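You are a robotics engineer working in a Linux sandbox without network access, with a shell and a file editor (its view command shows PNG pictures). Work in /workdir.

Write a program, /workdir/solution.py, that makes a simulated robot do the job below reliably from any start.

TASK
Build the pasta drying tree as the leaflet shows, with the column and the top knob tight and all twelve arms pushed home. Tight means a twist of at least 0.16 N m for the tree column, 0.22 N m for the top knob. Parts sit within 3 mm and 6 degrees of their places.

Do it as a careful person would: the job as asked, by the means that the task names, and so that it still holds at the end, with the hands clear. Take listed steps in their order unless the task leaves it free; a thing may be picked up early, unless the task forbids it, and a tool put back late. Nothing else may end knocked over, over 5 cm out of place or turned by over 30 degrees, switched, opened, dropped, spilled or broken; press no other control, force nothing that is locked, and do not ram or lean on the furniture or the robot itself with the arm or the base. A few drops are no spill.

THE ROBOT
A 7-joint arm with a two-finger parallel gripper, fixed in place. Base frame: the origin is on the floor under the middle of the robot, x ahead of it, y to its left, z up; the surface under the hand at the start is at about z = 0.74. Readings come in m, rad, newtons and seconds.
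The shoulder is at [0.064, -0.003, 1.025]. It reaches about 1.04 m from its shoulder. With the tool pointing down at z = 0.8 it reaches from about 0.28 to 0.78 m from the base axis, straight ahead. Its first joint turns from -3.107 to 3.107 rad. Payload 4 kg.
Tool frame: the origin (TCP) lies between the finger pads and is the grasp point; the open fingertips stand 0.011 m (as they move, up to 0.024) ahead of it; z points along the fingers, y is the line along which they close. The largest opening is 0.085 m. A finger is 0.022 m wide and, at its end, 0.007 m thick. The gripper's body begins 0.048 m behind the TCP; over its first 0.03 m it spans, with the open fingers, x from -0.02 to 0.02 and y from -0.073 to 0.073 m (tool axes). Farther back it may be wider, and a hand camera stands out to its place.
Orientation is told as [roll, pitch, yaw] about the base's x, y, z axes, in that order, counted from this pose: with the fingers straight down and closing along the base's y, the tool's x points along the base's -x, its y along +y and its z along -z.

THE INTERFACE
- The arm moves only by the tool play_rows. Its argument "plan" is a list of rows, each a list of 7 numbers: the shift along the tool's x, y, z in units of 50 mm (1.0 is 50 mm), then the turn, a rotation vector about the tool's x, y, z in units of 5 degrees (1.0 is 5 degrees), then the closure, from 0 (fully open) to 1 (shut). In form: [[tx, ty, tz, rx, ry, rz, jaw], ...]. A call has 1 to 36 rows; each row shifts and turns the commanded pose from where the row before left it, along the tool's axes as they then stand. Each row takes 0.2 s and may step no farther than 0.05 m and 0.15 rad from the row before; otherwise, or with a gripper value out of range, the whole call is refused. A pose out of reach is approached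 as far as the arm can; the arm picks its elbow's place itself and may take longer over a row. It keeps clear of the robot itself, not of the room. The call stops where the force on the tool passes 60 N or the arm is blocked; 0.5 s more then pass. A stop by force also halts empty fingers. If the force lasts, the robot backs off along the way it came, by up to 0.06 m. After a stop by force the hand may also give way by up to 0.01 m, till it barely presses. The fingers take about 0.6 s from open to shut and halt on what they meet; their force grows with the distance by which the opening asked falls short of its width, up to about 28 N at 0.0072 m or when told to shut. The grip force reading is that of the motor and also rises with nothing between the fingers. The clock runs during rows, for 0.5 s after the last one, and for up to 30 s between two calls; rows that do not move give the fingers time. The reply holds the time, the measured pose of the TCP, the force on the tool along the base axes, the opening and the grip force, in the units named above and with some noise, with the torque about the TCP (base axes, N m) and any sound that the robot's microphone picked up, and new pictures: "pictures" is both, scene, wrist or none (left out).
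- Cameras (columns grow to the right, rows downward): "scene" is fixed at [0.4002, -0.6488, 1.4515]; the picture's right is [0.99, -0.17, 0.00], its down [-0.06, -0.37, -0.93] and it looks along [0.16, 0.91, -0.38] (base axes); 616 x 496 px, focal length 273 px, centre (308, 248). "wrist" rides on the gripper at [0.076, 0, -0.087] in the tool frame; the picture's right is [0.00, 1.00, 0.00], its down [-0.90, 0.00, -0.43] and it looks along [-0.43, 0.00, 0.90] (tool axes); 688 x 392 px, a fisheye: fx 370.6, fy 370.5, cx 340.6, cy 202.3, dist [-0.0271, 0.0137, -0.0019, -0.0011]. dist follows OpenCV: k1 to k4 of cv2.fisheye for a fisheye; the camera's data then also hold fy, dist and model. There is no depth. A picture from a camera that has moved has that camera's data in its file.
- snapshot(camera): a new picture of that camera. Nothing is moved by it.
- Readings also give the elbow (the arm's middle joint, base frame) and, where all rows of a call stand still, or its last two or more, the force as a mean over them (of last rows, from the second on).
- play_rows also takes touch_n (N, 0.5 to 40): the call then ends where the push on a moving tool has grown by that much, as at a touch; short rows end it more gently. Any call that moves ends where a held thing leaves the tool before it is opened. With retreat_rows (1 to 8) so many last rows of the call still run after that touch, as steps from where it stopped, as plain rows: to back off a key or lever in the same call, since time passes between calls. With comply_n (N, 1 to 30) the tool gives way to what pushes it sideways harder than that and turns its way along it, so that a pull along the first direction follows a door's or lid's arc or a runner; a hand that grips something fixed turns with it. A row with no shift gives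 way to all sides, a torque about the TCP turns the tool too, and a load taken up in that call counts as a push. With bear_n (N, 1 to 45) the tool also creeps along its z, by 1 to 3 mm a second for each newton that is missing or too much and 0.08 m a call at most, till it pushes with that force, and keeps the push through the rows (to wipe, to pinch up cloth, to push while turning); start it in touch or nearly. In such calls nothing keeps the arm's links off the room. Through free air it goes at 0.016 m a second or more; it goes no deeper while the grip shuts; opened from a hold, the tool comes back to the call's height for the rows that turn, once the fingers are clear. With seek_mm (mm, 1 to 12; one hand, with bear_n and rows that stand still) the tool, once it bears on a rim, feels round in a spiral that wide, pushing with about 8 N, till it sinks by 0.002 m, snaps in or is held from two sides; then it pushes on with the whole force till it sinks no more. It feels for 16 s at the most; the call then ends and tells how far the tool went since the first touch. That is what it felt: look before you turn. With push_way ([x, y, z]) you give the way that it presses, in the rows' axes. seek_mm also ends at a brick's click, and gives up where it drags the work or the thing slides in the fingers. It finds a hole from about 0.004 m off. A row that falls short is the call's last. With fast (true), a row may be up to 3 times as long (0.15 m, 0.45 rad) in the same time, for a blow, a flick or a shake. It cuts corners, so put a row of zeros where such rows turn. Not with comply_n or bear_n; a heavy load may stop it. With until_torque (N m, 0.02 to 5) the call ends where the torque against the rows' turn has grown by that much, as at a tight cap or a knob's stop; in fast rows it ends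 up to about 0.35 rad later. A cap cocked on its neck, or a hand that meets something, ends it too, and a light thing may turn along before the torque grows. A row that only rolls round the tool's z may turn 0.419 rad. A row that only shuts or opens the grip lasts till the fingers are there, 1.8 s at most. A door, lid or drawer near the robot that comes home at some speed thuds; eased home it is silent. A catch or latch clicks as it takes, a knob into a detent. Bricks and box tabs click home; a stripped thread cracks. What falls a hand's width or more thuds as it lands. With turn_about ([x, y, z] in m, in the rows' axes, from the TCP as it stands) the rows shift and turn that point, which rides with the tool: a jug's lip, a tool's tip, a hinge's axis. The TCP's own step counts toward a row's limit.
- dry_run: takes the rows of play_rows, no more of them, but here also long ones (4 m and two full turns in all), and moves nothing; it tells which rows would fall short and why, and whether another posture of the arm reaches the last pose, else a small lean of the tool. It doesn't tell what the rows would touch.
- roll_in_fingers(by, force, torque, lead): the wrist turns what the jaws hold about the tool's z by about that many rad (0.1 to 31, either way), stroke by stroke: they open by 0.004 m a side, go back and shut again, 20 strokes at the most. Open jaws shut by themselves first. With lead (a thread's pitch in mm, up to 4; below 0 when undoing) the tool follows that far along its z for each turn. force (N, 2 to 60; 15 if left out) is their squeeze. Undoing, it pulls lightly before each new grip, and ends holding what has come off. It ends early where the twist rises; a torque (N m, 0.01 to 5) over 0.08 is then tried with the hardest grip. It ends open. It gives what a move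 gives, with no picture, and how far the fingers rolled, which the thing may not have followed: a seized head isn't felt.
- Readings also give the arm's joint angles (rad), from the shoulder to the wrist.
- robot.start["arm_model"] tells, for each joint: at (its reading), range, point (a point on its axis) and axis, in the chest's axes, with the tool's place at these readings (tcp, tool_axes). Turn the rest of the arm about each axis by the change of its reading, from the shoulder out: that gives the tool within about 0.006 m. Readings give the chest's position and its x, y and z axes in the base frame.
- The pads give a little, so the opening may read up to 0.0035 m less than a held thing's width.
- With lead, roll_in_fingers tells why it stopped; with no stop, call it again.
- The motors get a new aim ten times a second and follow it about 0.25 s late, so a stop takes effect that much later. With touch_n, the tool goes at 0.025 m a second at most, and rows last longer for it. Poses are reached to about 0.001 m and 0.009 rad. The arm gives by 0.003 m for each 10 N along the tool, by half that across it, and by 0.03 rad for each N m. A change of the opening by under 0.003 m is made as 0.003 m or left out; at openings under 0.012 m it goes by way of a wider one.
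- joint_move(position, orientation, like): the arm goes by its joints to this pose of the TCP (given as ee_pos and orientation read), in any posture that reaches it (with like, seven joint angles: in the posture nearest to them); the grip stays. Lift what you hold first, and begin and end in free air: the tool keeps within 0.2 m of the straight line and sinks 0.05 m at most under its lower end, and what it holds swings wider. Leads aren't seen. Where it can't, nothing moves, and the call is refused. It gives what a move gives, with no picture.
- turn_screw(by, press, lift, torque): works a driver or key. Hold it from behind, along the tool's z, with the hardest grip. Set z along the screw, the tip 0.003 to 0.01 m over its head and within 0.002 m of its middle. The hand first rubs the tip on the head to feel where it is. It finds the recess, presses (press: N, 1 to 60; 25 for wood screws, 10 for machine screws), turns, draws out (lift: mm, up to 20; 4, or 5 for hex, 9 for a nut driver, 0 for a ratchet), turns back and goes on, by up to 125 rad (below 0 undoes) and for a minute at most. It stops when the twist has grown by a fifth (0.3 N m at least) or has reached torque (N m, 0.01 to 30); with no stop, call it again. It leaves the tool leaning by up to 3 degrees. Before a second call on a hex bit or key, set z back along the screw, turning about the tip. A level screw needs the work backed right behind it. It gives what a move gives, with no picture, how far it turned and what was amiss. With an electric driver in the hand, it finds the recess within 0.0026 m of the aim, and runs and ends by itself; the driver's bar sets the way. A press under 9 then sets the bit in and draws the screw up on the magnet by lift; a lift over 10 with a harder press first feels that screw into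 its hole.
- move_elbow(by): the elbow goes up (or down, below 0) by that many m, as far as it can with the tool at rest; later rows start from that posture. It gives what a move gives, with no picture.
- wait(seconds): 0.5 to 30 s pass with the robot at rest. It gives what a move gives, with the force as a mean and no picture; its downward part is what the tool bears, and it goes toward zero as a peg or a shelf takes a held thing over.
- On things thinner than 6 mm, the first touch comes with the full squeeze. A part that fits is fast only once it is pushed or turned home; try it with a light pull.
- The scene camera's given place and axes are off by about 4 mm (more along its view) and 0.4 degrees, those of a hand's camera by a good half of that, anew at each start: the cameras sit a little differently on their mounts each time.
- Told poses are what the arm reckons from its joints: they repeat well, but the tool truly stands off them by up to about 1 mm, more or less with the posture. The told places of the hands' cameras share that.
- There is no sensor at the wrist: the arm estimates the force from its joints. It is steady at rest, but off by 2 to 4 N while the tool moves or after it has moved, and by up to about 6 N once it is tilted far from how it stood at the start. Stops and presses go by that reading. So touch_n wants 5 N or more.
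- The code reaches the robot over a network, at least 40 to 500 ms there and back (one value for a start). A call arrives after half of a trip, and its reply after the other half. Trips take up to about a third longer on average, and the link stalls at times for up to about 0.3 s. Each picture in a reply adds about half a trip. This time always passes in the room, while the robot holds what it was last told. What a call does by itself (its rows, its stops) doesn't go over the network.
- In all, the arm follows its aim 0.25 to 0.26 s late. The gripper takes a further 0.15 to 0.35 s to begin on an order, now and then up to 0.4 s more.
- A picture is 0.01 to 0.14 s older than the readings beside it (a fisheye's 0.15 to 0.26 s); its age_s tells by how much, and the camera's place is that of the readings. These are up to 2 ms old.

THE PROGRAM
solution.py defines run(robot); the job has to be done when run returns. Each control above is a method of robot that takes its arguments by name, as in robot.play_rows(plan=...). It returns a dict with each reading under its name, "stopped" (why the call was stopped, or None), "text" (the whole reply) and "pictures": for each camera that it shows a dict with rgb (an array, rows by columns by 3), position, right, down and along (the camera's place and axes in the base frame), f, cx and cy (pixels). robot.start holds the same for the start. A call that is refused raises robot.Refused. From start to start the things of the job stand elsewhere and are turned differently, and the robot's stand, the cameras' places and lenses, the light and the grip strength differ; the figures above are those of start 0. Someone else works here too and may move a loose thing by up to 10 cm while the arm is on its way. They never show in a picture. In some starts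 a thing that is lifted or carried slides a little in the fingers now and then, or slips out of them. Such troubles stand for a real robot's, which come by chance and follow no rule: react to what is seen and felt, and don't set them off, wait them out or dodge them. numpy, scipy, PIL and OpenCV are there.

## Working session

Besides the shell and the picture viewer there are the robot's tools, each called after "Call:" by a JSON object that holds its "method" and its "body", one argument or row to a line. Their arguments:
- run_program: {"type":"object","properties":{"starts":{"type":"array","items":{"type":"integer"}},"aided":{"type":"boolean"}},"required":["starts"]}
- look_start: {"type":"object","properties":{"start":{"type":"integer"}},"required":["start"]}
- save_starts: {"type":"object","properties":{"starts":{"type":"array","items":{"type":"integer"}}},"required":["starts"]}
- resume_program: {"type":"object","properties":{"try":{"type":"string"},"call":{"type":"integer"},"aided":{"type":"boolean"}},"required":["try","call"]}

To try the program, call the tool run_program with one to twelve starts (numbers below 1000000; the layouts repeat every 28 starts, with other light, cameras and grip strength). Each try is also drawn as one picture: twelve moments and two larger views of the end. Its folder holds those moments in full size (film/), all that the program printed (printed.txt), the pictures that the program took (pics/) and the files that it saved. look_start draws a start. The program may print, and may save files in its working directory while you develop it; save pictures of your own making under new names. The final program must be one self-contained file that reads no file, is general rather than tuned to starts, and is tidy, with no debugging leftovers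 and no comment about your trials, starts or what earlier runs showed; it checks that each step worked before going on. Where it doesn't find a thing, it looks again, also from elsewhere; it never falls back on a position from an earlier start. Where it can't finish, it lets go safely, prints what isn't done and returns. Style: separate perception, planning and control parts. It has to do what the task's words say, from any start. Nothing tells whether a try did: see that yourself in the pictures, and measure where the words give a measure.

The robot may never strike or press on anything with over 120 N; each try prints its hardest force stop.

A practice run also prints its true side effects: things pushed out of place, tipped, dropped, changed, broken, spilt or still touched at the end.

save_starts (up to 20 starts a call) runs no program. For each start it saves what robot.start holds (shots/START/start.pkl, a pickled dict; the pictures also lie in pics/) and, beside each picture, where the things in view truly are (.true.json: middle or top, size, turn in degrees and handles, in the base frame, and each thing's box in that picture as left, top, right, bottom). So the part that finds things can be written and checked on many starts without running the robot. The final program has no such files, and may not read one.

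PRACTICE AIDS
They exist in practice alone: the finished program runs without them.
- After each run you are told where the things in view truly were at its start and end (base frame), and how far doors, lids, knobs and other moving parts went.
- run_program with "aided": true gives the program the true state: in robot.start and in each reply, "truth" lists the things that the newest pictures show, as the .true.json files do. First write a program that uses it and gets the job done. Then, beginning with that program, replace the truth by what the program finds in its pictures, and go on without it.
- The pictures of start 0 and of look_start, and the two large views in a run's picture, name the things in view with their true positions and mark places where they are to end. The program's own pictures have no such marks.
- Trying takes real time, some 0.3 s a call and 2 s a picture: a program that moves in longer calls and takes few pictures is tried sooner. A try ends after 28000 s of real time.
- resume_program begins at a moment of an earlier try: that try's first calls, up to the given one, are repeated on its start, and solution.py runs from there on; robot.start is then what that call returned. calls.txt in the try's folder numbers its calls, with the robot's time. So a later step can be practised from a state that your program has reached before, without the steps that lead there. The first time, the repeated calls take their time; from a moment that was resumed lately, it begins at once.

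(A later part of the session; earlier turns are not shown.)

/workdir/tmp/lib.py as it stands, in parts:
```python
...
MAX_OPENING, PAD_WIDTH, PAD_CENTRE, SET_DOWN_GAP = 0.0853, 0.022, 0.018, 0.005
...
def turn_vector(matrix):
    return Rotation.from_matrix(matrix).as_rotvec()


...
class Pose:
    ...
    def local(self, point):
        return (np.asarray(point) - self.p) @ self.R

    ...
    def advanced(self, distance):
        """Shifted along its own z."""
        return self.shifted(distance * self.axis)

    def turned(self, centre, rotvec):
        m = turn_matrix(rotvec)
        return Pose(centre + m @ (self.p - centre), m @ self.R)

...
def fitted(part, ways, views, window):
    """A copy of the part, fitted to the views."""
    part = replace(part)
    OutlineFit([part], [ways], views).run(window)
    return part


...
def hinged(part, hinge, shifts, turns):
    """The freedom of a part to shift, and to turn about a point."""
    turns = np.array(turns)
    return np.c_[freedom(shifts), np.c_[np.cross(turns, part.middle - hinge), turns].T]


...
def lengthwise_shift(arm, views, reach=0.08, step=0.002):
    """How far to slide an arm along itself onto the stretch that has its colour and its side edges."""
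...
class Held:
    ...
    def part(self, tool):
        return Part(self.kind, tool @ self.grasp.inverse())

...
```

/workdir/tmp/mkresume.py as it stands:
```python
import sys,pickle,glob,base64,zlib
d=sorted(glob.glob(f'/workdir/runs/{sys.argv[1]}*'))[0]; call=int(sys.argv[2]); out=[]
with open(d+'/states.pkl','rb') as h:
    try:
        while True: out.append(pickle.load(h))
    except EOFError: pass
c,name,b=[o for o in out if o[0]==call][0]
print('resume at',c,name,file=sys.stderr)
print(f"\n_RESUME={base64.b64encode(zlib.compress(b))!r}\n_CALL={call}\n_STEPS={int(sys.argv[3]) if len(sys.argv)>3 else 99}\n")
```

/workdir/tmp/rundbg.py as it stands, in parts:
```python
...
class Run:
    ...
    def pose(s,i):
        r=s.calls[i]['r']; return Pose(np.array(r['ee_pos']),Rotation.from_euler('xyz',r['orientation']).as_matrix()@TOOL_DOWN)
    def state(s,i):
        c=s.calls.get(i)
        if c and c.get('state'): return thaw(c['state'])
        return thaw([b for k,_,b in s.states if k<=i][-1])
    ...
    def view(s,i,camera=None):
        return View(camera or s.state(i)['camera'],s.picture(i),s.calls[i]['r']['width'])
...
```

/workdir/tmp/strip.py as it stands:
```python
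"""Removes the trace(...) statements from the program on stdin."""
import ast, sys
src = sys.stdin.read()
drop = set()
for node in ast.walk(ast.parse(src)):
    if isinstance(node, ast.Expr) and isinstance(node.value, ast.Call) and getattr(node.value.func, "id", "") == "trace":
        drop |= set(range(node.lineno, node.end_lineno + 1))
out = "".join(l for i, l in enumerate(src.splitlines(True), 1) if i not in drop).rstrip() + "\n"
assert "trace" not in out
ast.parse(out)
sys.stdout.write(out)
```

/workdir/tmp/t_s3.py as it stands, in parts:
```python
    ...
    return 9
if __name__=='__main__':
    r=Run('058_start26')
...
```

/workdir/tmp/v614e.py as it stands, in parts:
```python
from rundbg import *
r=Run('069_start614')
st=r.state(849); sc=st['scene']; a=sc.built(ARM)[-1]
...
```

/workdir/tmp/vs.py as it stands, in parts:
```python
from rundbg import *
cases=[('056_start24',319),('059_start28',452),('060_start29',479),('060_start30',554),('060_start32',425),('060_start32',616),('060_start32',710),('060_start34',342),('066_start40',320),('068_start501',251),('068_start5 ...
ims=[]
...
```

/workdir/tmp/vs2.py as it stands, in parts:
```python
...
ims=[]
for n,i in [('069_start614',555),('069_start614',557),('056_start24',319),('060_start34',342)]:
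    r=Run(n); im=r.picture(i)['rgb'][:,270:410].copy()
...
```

View /workdir/tmp/v.png

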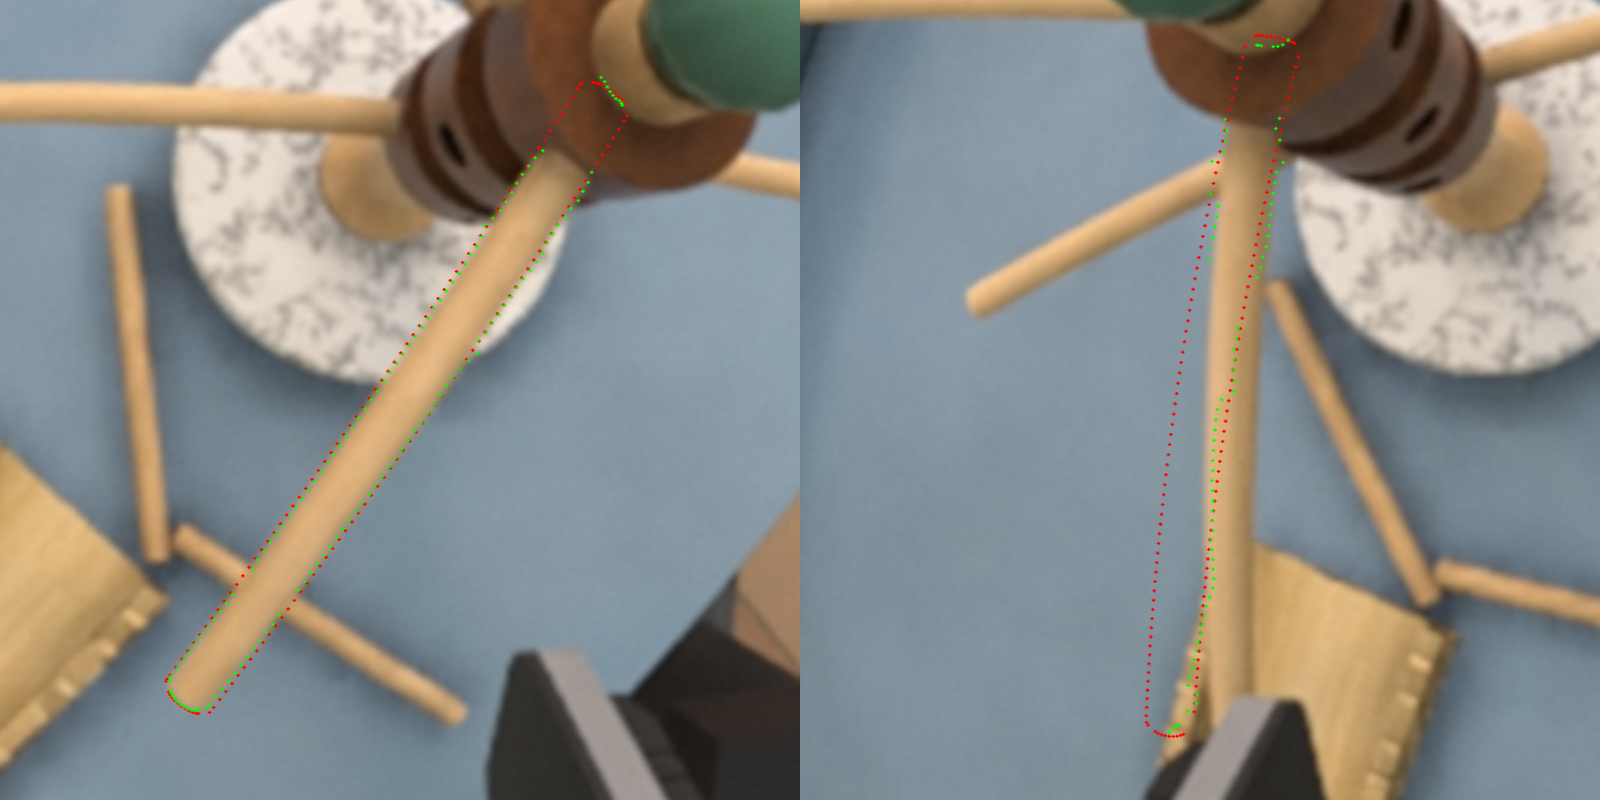

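```bash
cd /workdir/tmp; cat > slip.py <<'E'
from rundbg import *
import time
cases=[('056_start24',319),('060_start34',342),('069_start614',557),('059_start28',452),('060_start29',479),('060_start30',554),('060_start32',425),('060_start32',616),('060_start32',710),('066_start40',320),('068_start501',251),('068_start501',380),('068_start59',519),('069_start610',337),('069_start610',446),('069_start610',511),('069_start611',476),('069_start614',974),('069_start615',539)]
def load():
    out=[]
    for n,i in cases:
        r=Run(n); st=r.state(i); out.append((n,i,st['held'].part(r.pose(i)),r.pose(i),r.view(i),st['scene']))
    return out
def desc(found,exp,tool):
    pads=tool.advanced(PAD_CENTRE).p
    tip=turn_vector(found.pose.R@exp.pose.R.T)@tool.R[:,1]
    a,b=found.pose.local(pads),exp.pose.local(pads)
    return f"tip {tip:+.2f} slide {1e3*(b[2]-a[2]):+5.1f} depth {1e3*np.linalg.norm((a-b)[:2]):4.1f} sup {found.support:.2f}"
def ways(guess,tool,tip=0.2,along=0.002):
    across=tool.R[:,1]; normal=np.cross(across,guess.pose.axis)
    return hinged(guess,tool.advanced(PAD_CENTRE).p,[0.001*across,along*guess.pose.axis,0.003*normal],[tip*across,0.005*normal])
if __name__=='__main__':
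  for n,i,exp,tool,v,sc in load():
    print(n,i)
    pads=tool.advanced(PAD_CENTRE).p
    for t0 in (0,-0.4,0.4):
        g=replace(exp,pose=exp.pose.turned(pads,t0*tool.R[:,1]))
        line=fitted(g,ways(g,tool),[v],0.005)
        s=lengthwise_shift(line,[v]); g2=replace(line,pose=line.pose.advanced(s))
        f=fitted(g2,ways(g2,tool,0.1),[v],0.005)
        print('   ',t0,desc(line,exp,tool),'|',desc(f,exp,tool))
E
python3 slip.py
```

```text
056_start24 319
    0 tip -0.51 slide  +1.3 depth  0.4 sup 0.40 | tip -0.60 slide +77.7 depth  1.8 sup 0.28
    -0.4 tip -0.61 slide  +0.3 depth  2.3 sup 0.57 | tip -0.62 slide +79.2 depth  3.7 sup 0.30
    0.4 tip -0.50 slide  -0.7 depth  1.1 sup 0.44 | tip -0.58 slide +79.3 depth  0.5 sup 0.31
060_start34 342
    0 tip -0.56 slide  +0.0 depth  1.2 sup 0.41 | tip -0.72 slide +84.0 depth  0.6 sup 0.95
    -0.4 tip -0.60 slide  +1.2 depth  0.3 sup 0.57 | tip -0.73 slide +84.1 depth  0.6 sup 0.95
    0.4 tip +0.35 slide  -0.9 depth  1.7 sup 0.41 | tip +0.15 slide +82.6 depth  3.9 sup 0.54
069_start614 557
    0 tip -0.12 slide  -0.1 depth  1.1 sup 0.25 | tip -0.12 slide  +7.9 depth  1.9 sup 0.93
    -0.4 tip -0.13 slide  +0.2 depth  1.4 sup 0.25 | tip -0.12 slide  +8.2 depth  2.1 sup 0.93
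    0.4 tip -0.11 slide  -0.2 depth  0.5 sup 0.25 | tip -0.12 slide  +7.8 depth  1.5 sup 0.91
059_start28 452
    0 tip -0.01 slide  -0.0 depth  0.8 sup 0.47 | tip -0.06 slide +16.8 depth  1.8 sup 0.44
    -0.4 tip -0.02 slide  -2.3 depth  2.1 sup 0.47 | tip -0.07 slide +14.8 depth  3.9 sup 0.43
    0.4 tip +0.39 slide  +0.1 depth  0.3 sup 0.12 | tip +0.37 slide +75.8 depth  2.4 sup 0.25
060_start29 479
    0 tip -0.00 slide  -0.1 depth  0.9 sup 0.89 | tip +0.00 slide -12.3 depth  1.0 sup 0.52
    -0.4 tip +0.01 slide  -2.5 depth  1.0 sup 0.57 | tip +0.01 slide -14.8 depth  1.4 sup 0.50
    0.4 tip +0.06 slide  -0.8 depth  1.3 sup 0.51 | tip +0.05 slide -28.0 depth  2.9 sup 0.58
060_start30 554
    0 tip -0.02 slide  +0.6 depth  2.1 sup 0.75 | tip -0.01 slide  +2.2 depth  1.0 sup 0.74
    -0.4 tip -0.12 slide  -1.9 depth  2.4 sup 0.34 | tip -0.00 slide -82.8 depth  3.6 sup 0.27
    0.4 tip +0.34 slide  -0.3 depth  0.8 sup 0.41 | tip +0.34 slide +43.6 depth  1.0 sup 0.17
060_start32 425
    0 tip +0.00 slide  -0.9 depth  1.0 sup 0.86 | tip +0.00 slide +79.3 depth  1.5 sup 0.39
    -0.4 tip +0.02 slide  -4.6 depth  1.1 sup 0.65 | tip +0.01 slide +75.7 depth  1.9 sup 0.32
    0.4 tip +0.25 slide  -3.3 depth  3.5 sup 0.50 | tip +0.03 slide +77.7 depth  2.5 sup 0.37
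060_start32 616
    0 tip -0.03 slide  +0.7 depth  2.1 sup 0.68 | tip -0.02 slide  +1.0 depth  1.8 sup 0.67
    -0.4 tip +0.14 slide  -4.7 depth  4.0 sup 0.36 | tip +0.12 slide  +2.0 depth  5.5 sup 0.38
    0.4 tip +0.24 slide  -0.9 depth  1.1 sup 0.28 | tip +0.09 slide  +2.3 depth  3.8 sup 0.33
060_start32 710
    0 tip -0.01 slide  +0.3 depth  1.7 sup 0.62 | tip +0.01 slide +80.7 depth  2.5 sup 0.38
    -0.4 tip +0.39 slide  -8.3 depth  2.9 sup 0.36 | tip +0.38 slide +71.8 depth  7.5 sup 0.30
    0.4 tip +0.33 slide  -1.2 depth  6.3 sup 0.46 | tip +0.37 slide +78.8 depth  8.2 sup 0.27
066_start40 320
    0 tip +0.02 slide  +0.4 depth  1.5 sup 0.86 | tip +0.01 slide  +0.2 depth  1.0 sup 0.85
    -0.4 tip +0.03 slide  -0.7 depth  1.6 sup 0.49 | tip +0.04 slide  -6.1 depth  0.9 sup 0.40
    0.4 tip +0.07 slide  -2.0 depth  4.0 sup 0.40 | tip +0.05 slide -82.0 depth  3.3 sup 0.25
068_start501 251
    0 tip -0.00 slide  +0.1 depth  0.3 sup 0.99 | tip +0.01 slide +80.7 depth  1.2 sup 0.88
    -0.4 tip +0.00 slide  -2.8 depth  0.8 sup 0.80 | tip -0.02 slide +30.3 depth  1.3 sup 0.84
    0.4 tip +0.04 slide  -5.3 depth  0.5 sup 0.52 | tip -0.00 slide  +0.2 depth  0.3 sup 0.99
068_start501 380
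    0 tip -0.13 slide  +0.1 depth  3.1 sup 0.98 | tip -0.13 slide  +0.1 depth  3.5 sup 0.98
    -0.4 tip -0.14 slide  +0.0 depth  2.8 sup 0.98 | tip -0.13 slide  +0.1 depth  3.4 sup 0.98
    0.4 tip -0.11 slide  -4.6 depth  2.3 sup 0.51 | tip -0.11 slide  -4.9 depth  2.1 sup 0.50
068_start59 519
    0 tip +0.01 slide  +2.5 depth  1.9 sup 0.46 | tip +0.01 slide +82.5 depth  1.1 sup 0.45
    -0.4 tip +0.00 slide  -1.9 depth  0.6 sup 0.43 | tip +0.01 slide +78.3 depth  1.4 sup 0.52
    0.4 tip +0.40 slide  +0.0 depth  0.0 sup 0.00 | tip +0.50 slide -80.6 depth  1.5 sup 0.26
069_start610 337
    0 tip -0.01 slide  +0.4 depth  2.4 sup 0.80 | tip +0.01 slide +80.2 depth  2.2 sup 0.26
    -0.4 tip -0.00 slide  -2.0 depth  1.7 sup 0.80 | tip +0.01 slide +77.7 depth  2.1 sup 0.32
    0.4 tip +0.01 slide  +0.1 depth  1.3 sup 0.56 | tip +0.01 slide +79.9 depth  1.7 sup 0.26
069_start610 446
    0 tip +0.00 slide  +0.1 depth  0.4 sup 0.40 | tip -0.00 slide +80.1 depth  0.6 sup 0.25
    -0.4 tip -0.00 slide  +0.0 depth  0.3 sup 0.40 | tip +0.00 slide +80.0 depth  0.5 sup 0.25
    0.4 tip +0.33 slide  -0.7 depth  4.7 sup 0.19 | tip +0.23 slide +79.4 depth  8.1 sup 0.25
069_start610 511
    0 tip -0.00 slide  +0.4 depth  0.6 sup 0.72 | tip +0.01 slide +80.4 depth  0.2 sup 0.26
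    -0.4 tip +0.01 slide  -2.9 depth  0.2 sup 0.70 | tip +0.01 slide +76.3 depth  0.6 sup 0.39
    0.4 tip +0.04 slide  -0.3 depth  1.6 sup 0.41 | tip +0.03 slide +79.8 depth  1.4 sup 0.29
069_start611 476
    0 tip +0.11 slide  -0.7 depth  0.5 sup 0.61 | tip +0.25 slide -29.4 depth  0.8 sup 0.30
    -0.4 tip +0.12 slide  -9.2 depth  5.0 sup 0.53 | tip +0.29 slide -24.4 depth  3.2 sup 0.27
    0.4 tip +0.24 slide  -0.7 depth  0.7 sup 0.35 | tip +0.30 slide -28.7 depth  1.8 sup 0.28
069_start614 974
    0 tip -0.04 slide  -0.4 depth  1.8 sup 0.72 | tip -0.02 slide  +2.5 depth  4.2 sup 0.72
    -0.4 tip +0.10 slide  -6.8 depth  2.3 sup 0.62 | tip +0.12 slide -24.6 depth  1.2 sup 0.26
    0.4 tip +0.42 slide  +0.1 depth  1.1 sup 0.09 | tip +0.43 slide +16.0 depth  3.3 sup 0.17
069_start615 539
    0 tip -0.09 slide  -1.1 depth  4.1 sup 0.75 | tip -0.08 slide  -0.7 depth  5.2 sup 0.73
    -0.4 tip -0.10 slide  -1.3 depth  3.7 sup 0.76 | tip -0.09 slide  -0.8 depth  5.1 sup 0.74
    0.4 tip -0.01 slide  -5.5 depth  2.5 sup 0.59 | tip -0.08 slide  -0.8 depth  4.9 sup 0.73
```

```bash
cd /workdir; ls; wc -l src/*.py; cat build.sh; cp -r src tmp/src_069; cat src/00*.py src/10*.py
```

```text
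build.sh
exp
pics
runs
shots
solution.py
src
start0
tmp
    96 src/00_head.py
   259 src/10_geometry.py
   501 src/20_views.py
   320 src/30_finding.py
   233 src/40_planning.py
   438 src/50_grasps.py
   189 src/60_control.py
   288 src/70_looking.py
   408 src/80_hands.py
   168 src/90_job.py
  2900 total
#!/bin/bash
# usage: build.sh [debug|final|resume RUN CALL [STEPS] [exp.py]|experiment.py]
cd /workdir
case "$1" in
 final) cat src/[0-9]*.py | python3 tmp/strip.py > solution.py;;
 debug|"") cat src/[0-9]*.py exp/trace.py > solution.py;;
 resume) (cat src/[0-9]*.py $5; python3 tmp/mkresume.py $2 $3 $4; cat exp/trace.py) > solution.py;;
 *) cat src/[0-9]*.py "$@" exp/trace.py > solution.py;;
esac
python3 -c "import ast;ast.parse(open('/workdir/solution.py').read())"
(cat src/[0-9]*.py; echo; echo "def trace(*a): print(*[np.round(v,4) if isinstance(v,(float,np.ndarray)) else v for v in a])") > tmp/lib.py
"""Builds the pasta drying tree of the leaflet.

Order of the leaflet: column on the marble base; three times a hub and a spacer, each hub
turned 30 degrees further anticlockwise; the top knob; four arms per hub, from the bottom up.

Parts of this file: dimensions, geometry, perception, planning, control, the job.
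All lengths are in metres, angles in radians, and places in the robot's base frame.
"""
import contextlib
import copy
import functools
import itertools
from dataclasses import dataclass, field, replace

import cv2
import numpy as np
from scipy import ndimage
from scipy.spatial.transform import Rotation

# ======================================================================================
# Dimensions
# ======================================================================================


@dataclass(frozen=True)
class Kind:
    """A kind of part. All are round about their own z axis, which starts at their foot."""
    name: str
    colour: str
    profile: tuple          # (height, radius) along the outline of the coloured portion
    blocks: tuple           # (from, to, radius) of the cylinders that enclose the whole part
    grip_width: float = 0.0
    reversible: bool = False
    slope: float = 0.0      # how its axis rises when it lies on its side

    @property
    def length(self):
        return self.blocks[-1][1]

    @property
    def radius(self):
        return max(block[2] for block in self.blocks)


BASE = Kind("base", "white", ((0.021, 0.085), (0.024, 0.082)), ((0, 0.024, 0.085), (0.024, 0.038, 0.005)))
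COLUMN = Kind("column", "wood",
              ((0, 0.026), (0.008, 0.026), (0.022, 0.015), (0.108, 0.015), (0.116, 0.02), (0.12, 0.02)),
              ((0, 0.02, 0.026), (0.02, 0.11, 0.015), (0.11, 0.12, 0.02), (0.12, 0.28, 0.004)), 0.030, False, -0.06)
ROD = Kind("rod", "usable", ((0, 0.004), (0.16, 0.004)), ((0, 0.16, 0.004),), 0.008)
HUB = Kind("hub", "brown", ((0, 0.028), (0.028, 0.028)), ((0, 0.028, 0.028),), 0.056, True)
SPACER = Kind("spacer", "wood", ((0, 0.014), (0.02, 0.014)), ((0, 0.02, 0.014),), 0.028, True)
KNOB = Kind("knob", "green",
            ((0, 0.012), (0.008, 0.012), (0.012, 0.0154), (0.018, 0.0175), (0.024, 0.0175), (0.030, 0.0154),
             (0.035, 0.011), (0.039, 0.003)), ((0, 0.039, 0.018),), 0.034)
ARM = Kind("arm", "wood", ((0, 0.0045), (0.0015, 0.006), (0.1585, 0.006), (0.16, 0.0045)),
           ((0, 0.16, 0.006),), 0.012, True)

KIT = {COLUMN: 1, HUB: 3, SPACER: 3, KNOB: 1, ARM: 12}

TABLE_Z = 0.74
BASE_HEIGHT, SHOULDER_HEIGHT = 0.024, 0.12
HOLE_RADIUS, HOLE_BOTTOM = 0.0066, 0.0095
KNOB_CENTRE, THREAD_PITCH = 0.021, 0.00125
FREE_DROP = 0.0085          # how far the column and the knob go over their screws before the threads meet
PROTRUSION = 0.0022         # how far an arm may be seen to stand out and still count as home
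HUB_STAGGER, ARM_DROOP = np.radians(30), np.radians(3.5)
COLUMN_TORQUE, KNOB_TORQUE = 0.16, 0.22
RACK_LENGTH, RACK_WIDTH, RACK_HEIGHT, RACK_FLOOR, RAIL_OFFSET = 0.26, 0.12, 0.022, 0.006, 0.052
LEAFLET_WIDTH, LEAFLET_HEIGHT, LEAFLET_LEAN = 0.42, 0.30, 0.33

MAX_OPENING, PAD_WIDTH, PAD_CENTRE, SET_DOWN_GAP = 0.0853, 0.022, 0.018, 0.005
CAMERA_PLACE = np.array([0.076, 0.0, -0.087])
CAMERA_REACH = np.radians(52.5)     # how far off the tool's z the hand camera sees, past the fingers

UP = np.array([0.0, 0.0, 1.0])
TOOL_DOWN = np.diag([-1.0, 1.0, -1.0])
FELL_SHORT = "it fell short"
TORQUE_MET = "torque"       # the word in the reason of every stop at a torque that was asked for


class Trouble(Exception):
    """A step did not work; the message says what was seen or felt."""


class NoWay(Trouble):
    """A pose cannot be reached."""


class Lost(Trouble):
    """A thing is not where it was last seen."""


class BadGrip(Trouble):
    """The part in the hand cannot be fitted as it is held."""


# ======================================================================================
# Geometry
# ======================================================================================

def unit(v):
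    v = np.asarray(v, float)
    return v / np.maximum(np.linalg.norm(v, axis=-1, keepdims=True), 1e-12)


def dot(a, b):
    return np.sum(a * b, axis=-1)


def ramp(x, low, high):
    """0 up to low and 1 from high on; high may be the smaller one."""
    return np.clip((x - low) / (high - low), 0, 1)


def wrap(angle, period=2 * np.pi):
    return (np.asarray(angle) + period / 2) % period - period / 2


def heading(angle):
    """Level unit vector(s) at this angle from the x axis."""
    angle = np.asarray(angle, float)
    return np.stack([np.cos(angle), np.sin(angle), np.zeros_like(angle)], -1)


def bearing(v):
    return np.arctan2(v[..., 1], v[..., 0])


def at_height(point, z):
    return np.array([point[0], point[1], z], float)


def level_distance(a, b):
    return np.hypot(a[..., 0] - b[..., 0], a[..., 1] - b[..., 1])


def about(axis, angle):
    """Rotation matrix, or stack of them, about the coordinate axis 0, 1 or 2."""
    angle = np.asarray(angle, float)
    i, j = (axis + 1) % 3, (axis + 2) % 3
    m = np.zeros(angle.shape + (3, 3))
    m[..., axis, axis] = 1.0
    m[..., i, i] = m[..., j, j] = np.cos(angle)
    m[..., j, i] = np.sin(angle)
    m[..., i, j] = -np.sin(angle)
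    return m


def turn_matrix(rotvec):
    return Rotation.from_rotvec(rotvec).as_matrix()


def turn_vector(matrix):
    return Rotation.from_matrix(matrix).as_rotvec()


def axes_along(direction):
    """Axes whose z is this direction and whose y is level."""
    return about(2, bearing(direction)) @ about(1, np.arccos(np.clip(unit(direction)[2], -1, 1)))


def tool_axes(camera_side, lean=0.0):
    """Axes of the downward tool with the hand camera towards the bearing camera_side.

    A positive lean moves the wrist to the camera's side.
    """
    return about(2, camera_side) @ about(1, lean) @ about(0, np.pi)


@dataclass
class Pose:
    """A place and axes (columns); both may be stacks."""
    p: np.ndarray
    R: np.ndarray

    def __matmul__(self, other):
        return Pose(self.p + (self.R @ other.p[..., None])[..., 0], self.R @ other.R)

    def __getitem__(self, index):
        return Pose(self.p[index], self.R[index])

    def inverse(self):
        back = np.swapaxes(self.R, -1, -2)
        return Pose(-(back @ self.p[..., None])[..., 0], back)

    @property
    def axis(self):
        return self.R[..., 2]

    def world(self, local):
        return self.p + np.asarray(local) @ self.R.T

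    def local(self, point):
        return (np.asarray(point) - self.p) @ self.R

    def shifted(self, by):
        return Pose(self.p + by, self.R)

    def advanced(self, distance):
        """Shifted along its own z."""
        return self.shifted(distance * self.axis)

    def turned(self, centre, rotvec):
        m = turn_matrix(rotvec)
        return Pose(centre + m @ (self.p - centre), m @ self.R)

    def towards(self, other, fraction):
        step = turn_vector(other.R @ self.R.T)
        return Pose(self.p + fraction * (other.p - self.p), turn_matrix(fraction * step) @ self.R)

    def gap(self, other):
        return (float(np.linalg.norm(other.p - self.p)),
                float(np.linalg.norm(turn_vector(other.R @ self.R.T))))


def upright(place, yaw=0.0):
    return Pose(np.asarray(place, float), about(2, yaw))


def spin(angle):
    """The pure turn(s) about z."""
    return Pose(np.zeros(np.shape(angle) + (3,)), about(2, angle))


def stack(poses):
    return Pose(np.array([s.p for s in poses]), np.array([s.R for s in poses]))


def holding(local, point, R):
    """The pose with axes R that brings its point local to point."""
    return Pose(np.asarray(point) - R @ np.asarray(local), R)


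def carried(poses, spheres):
    """Where a stack of poses takes these points or spheres."""
    return poses.p[..., None, :] + spheres[:, :3] @ np.swapaxes(poses.R, -1, -2)


def cylinder_distance(local, low, high, radius):
    radial = np.hypot(local[..., 0], local[..., 1]) - radius
    axial = np.abs(local[..., 2] - (low + high) / 2) - (high - low) / 2
    return np.hypot(np.maximum(radial, 0), np.maximum(axial, 0)) + np.minimum(np.maximum(radial, axial), 0)


@dataclass(eq=False)
class Part:
    """A part with the pose of its foot; support is the share of its outline that was seen."""
    kind: Kind
    pose: Pose
    support: float = 0.0

    @property
    def middle(self):
        return self.pose.advanced(self.kind.length / 2).p

    @property
    def standing(self):
        return self.pose.axis[2] > 0.9

    @property
    def plumb(self):
        return self.pose.axis[2] > 0.9999

    def reversed(self):
        return self.pose @ Pose(self.kind.length * UP, about(0, np.pi))

    def core(self):
        """Points along the axis of the coloured portion."""
        return self.pose.world(np.outer(np.linspace(0.1, 0.9, 7) * self.kind.profile[-1][0], UP))

    def distance(self, pts):
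        local = self.pose.local(pts)
        return np.min([cylinder_distance(local, *block) for block in self.kind.blocks], axis=0)

    def hulls(self):
        """Sets of points whose convex hulls enclose the part."""
        round_ = heading(np.linspace(0, 2 * np.pi, 12, endpoint=False))
        return [self.pose.world(np.vstack([(radius + 0.003) * round_ + z * UP for z in np.linspace(low, high, 4)]))
                for low, high, radius in self.kind.blocks]

    def spheres(self):
        """Rows of (x, y, z, radius) that enclose the part."""
        rows = []
        for low, high, radius in self.kind.blocks:
            inset = min(radius, high - low) / 2
            heights = np.linspace(low + inset, high - inset, int((high - low) / max(radius, 0.008) / 1.5) + 1)
            rows += [(*self.pose.advanced(z).p, radius) for z in heights]
        return np.array(rows)


def lying(kind, ground, yaw):
    """A part on its side, with the middle of its coloured portion over this point of the ground."""
    heights, radii = np.array(kind.profile).T
    centre = heights[-1] / 2
    rise = np.max(radii * np.cos(kind.slope) - (heights - centre) * np.sin(kind.slope))
    return Part(kind, holding(centre * UP, ground + rise * UP, axes_along(heading(yaw) + np.tan(kind.slope) * UP)))


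def stacked(parts):
    """One part with the outline of these parts, which stand one on the other."""
    foot = parts[0].pose.p
    profile = [(z + part.pose.p[2] - foot[2], radius) for part in parts for z, radius in part.kind.profile]
    profile = tuple((z + 1e-5 * i, radius) for i, (z, radius) in enumerate(profile))
    return Part(Kind("tree", "timber", profile, ((0, profile[-1][0], HUB.radius),)), upright(foot))


def stack_height(level):
    """The height of the foot of a hub; for level 3 that of the knob."""
    return TABLE_Z + BASE_HEIGHT + SHOULDER_HEIGHT + level * (HUB.length + SPACER.length)


def hole_poses(hub_pose):
    """The poses of level arms that are fully in the four holes of a hub."""
    ways = heading(bearing(hub_pose.R[:, 0]) + np.arange(4) * np.pi / 2)
    return [Pose(hub_pose.advanced(HUB.length / 2).p + HOLE_BOTTOM * way, axes_along(way)) for way in ways]


def hanging(hole, swing=0.0):
    """An arm in the hole with this pose; it droops in its socket, and may be swung aside."""
    mouth = hole.advanced(HUB.radius - HOLE_BOTTOM).p
    return Part(ARM, hole.turned(mouth, ARM_DROOP * np.cross(UP, hole.axis) + swing * UP))


@dataclass(eq=False)
class Box:
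    pose: Pose
    half: np.ndarray

    def distance(self, pts):
        d = np.abs(self.pose.local(pts)) - self.half
        return np.linalg.norm(np.maximum(d, 0), axis=-1) + np.minimum(d.max(-1), 0)

    def hulls(self):
        return [self.pose.world(self.half * list(itertools.product(np.linspace(-1, 1, 5), repeat=3)))]

    def covers(self, pts, margin=0.0):
        """Whether the points lie over or under this upright box, widened by the margin."""
        return np.all(np.abs(self.pose.local(pts)[..., :2]) < self.half[:2] + margin, axis=-1)


@dataclass(eq=False)
class Wall:
    """Everything behind a plane."""
    point: np.ndarray
    normal: np.ndarray

    def distance(self, pts):
        return (pts - self.point) @ self.normal


def fingertip_reach(opening):
    """How far the fingertips stand ahead of the TCP; the fingers swing on 57.5 mm links."""
    return float(np.sqrt(0.0575 ** 2 - (opening / 2 - 0.0057) ** 2)) - 0.033
```

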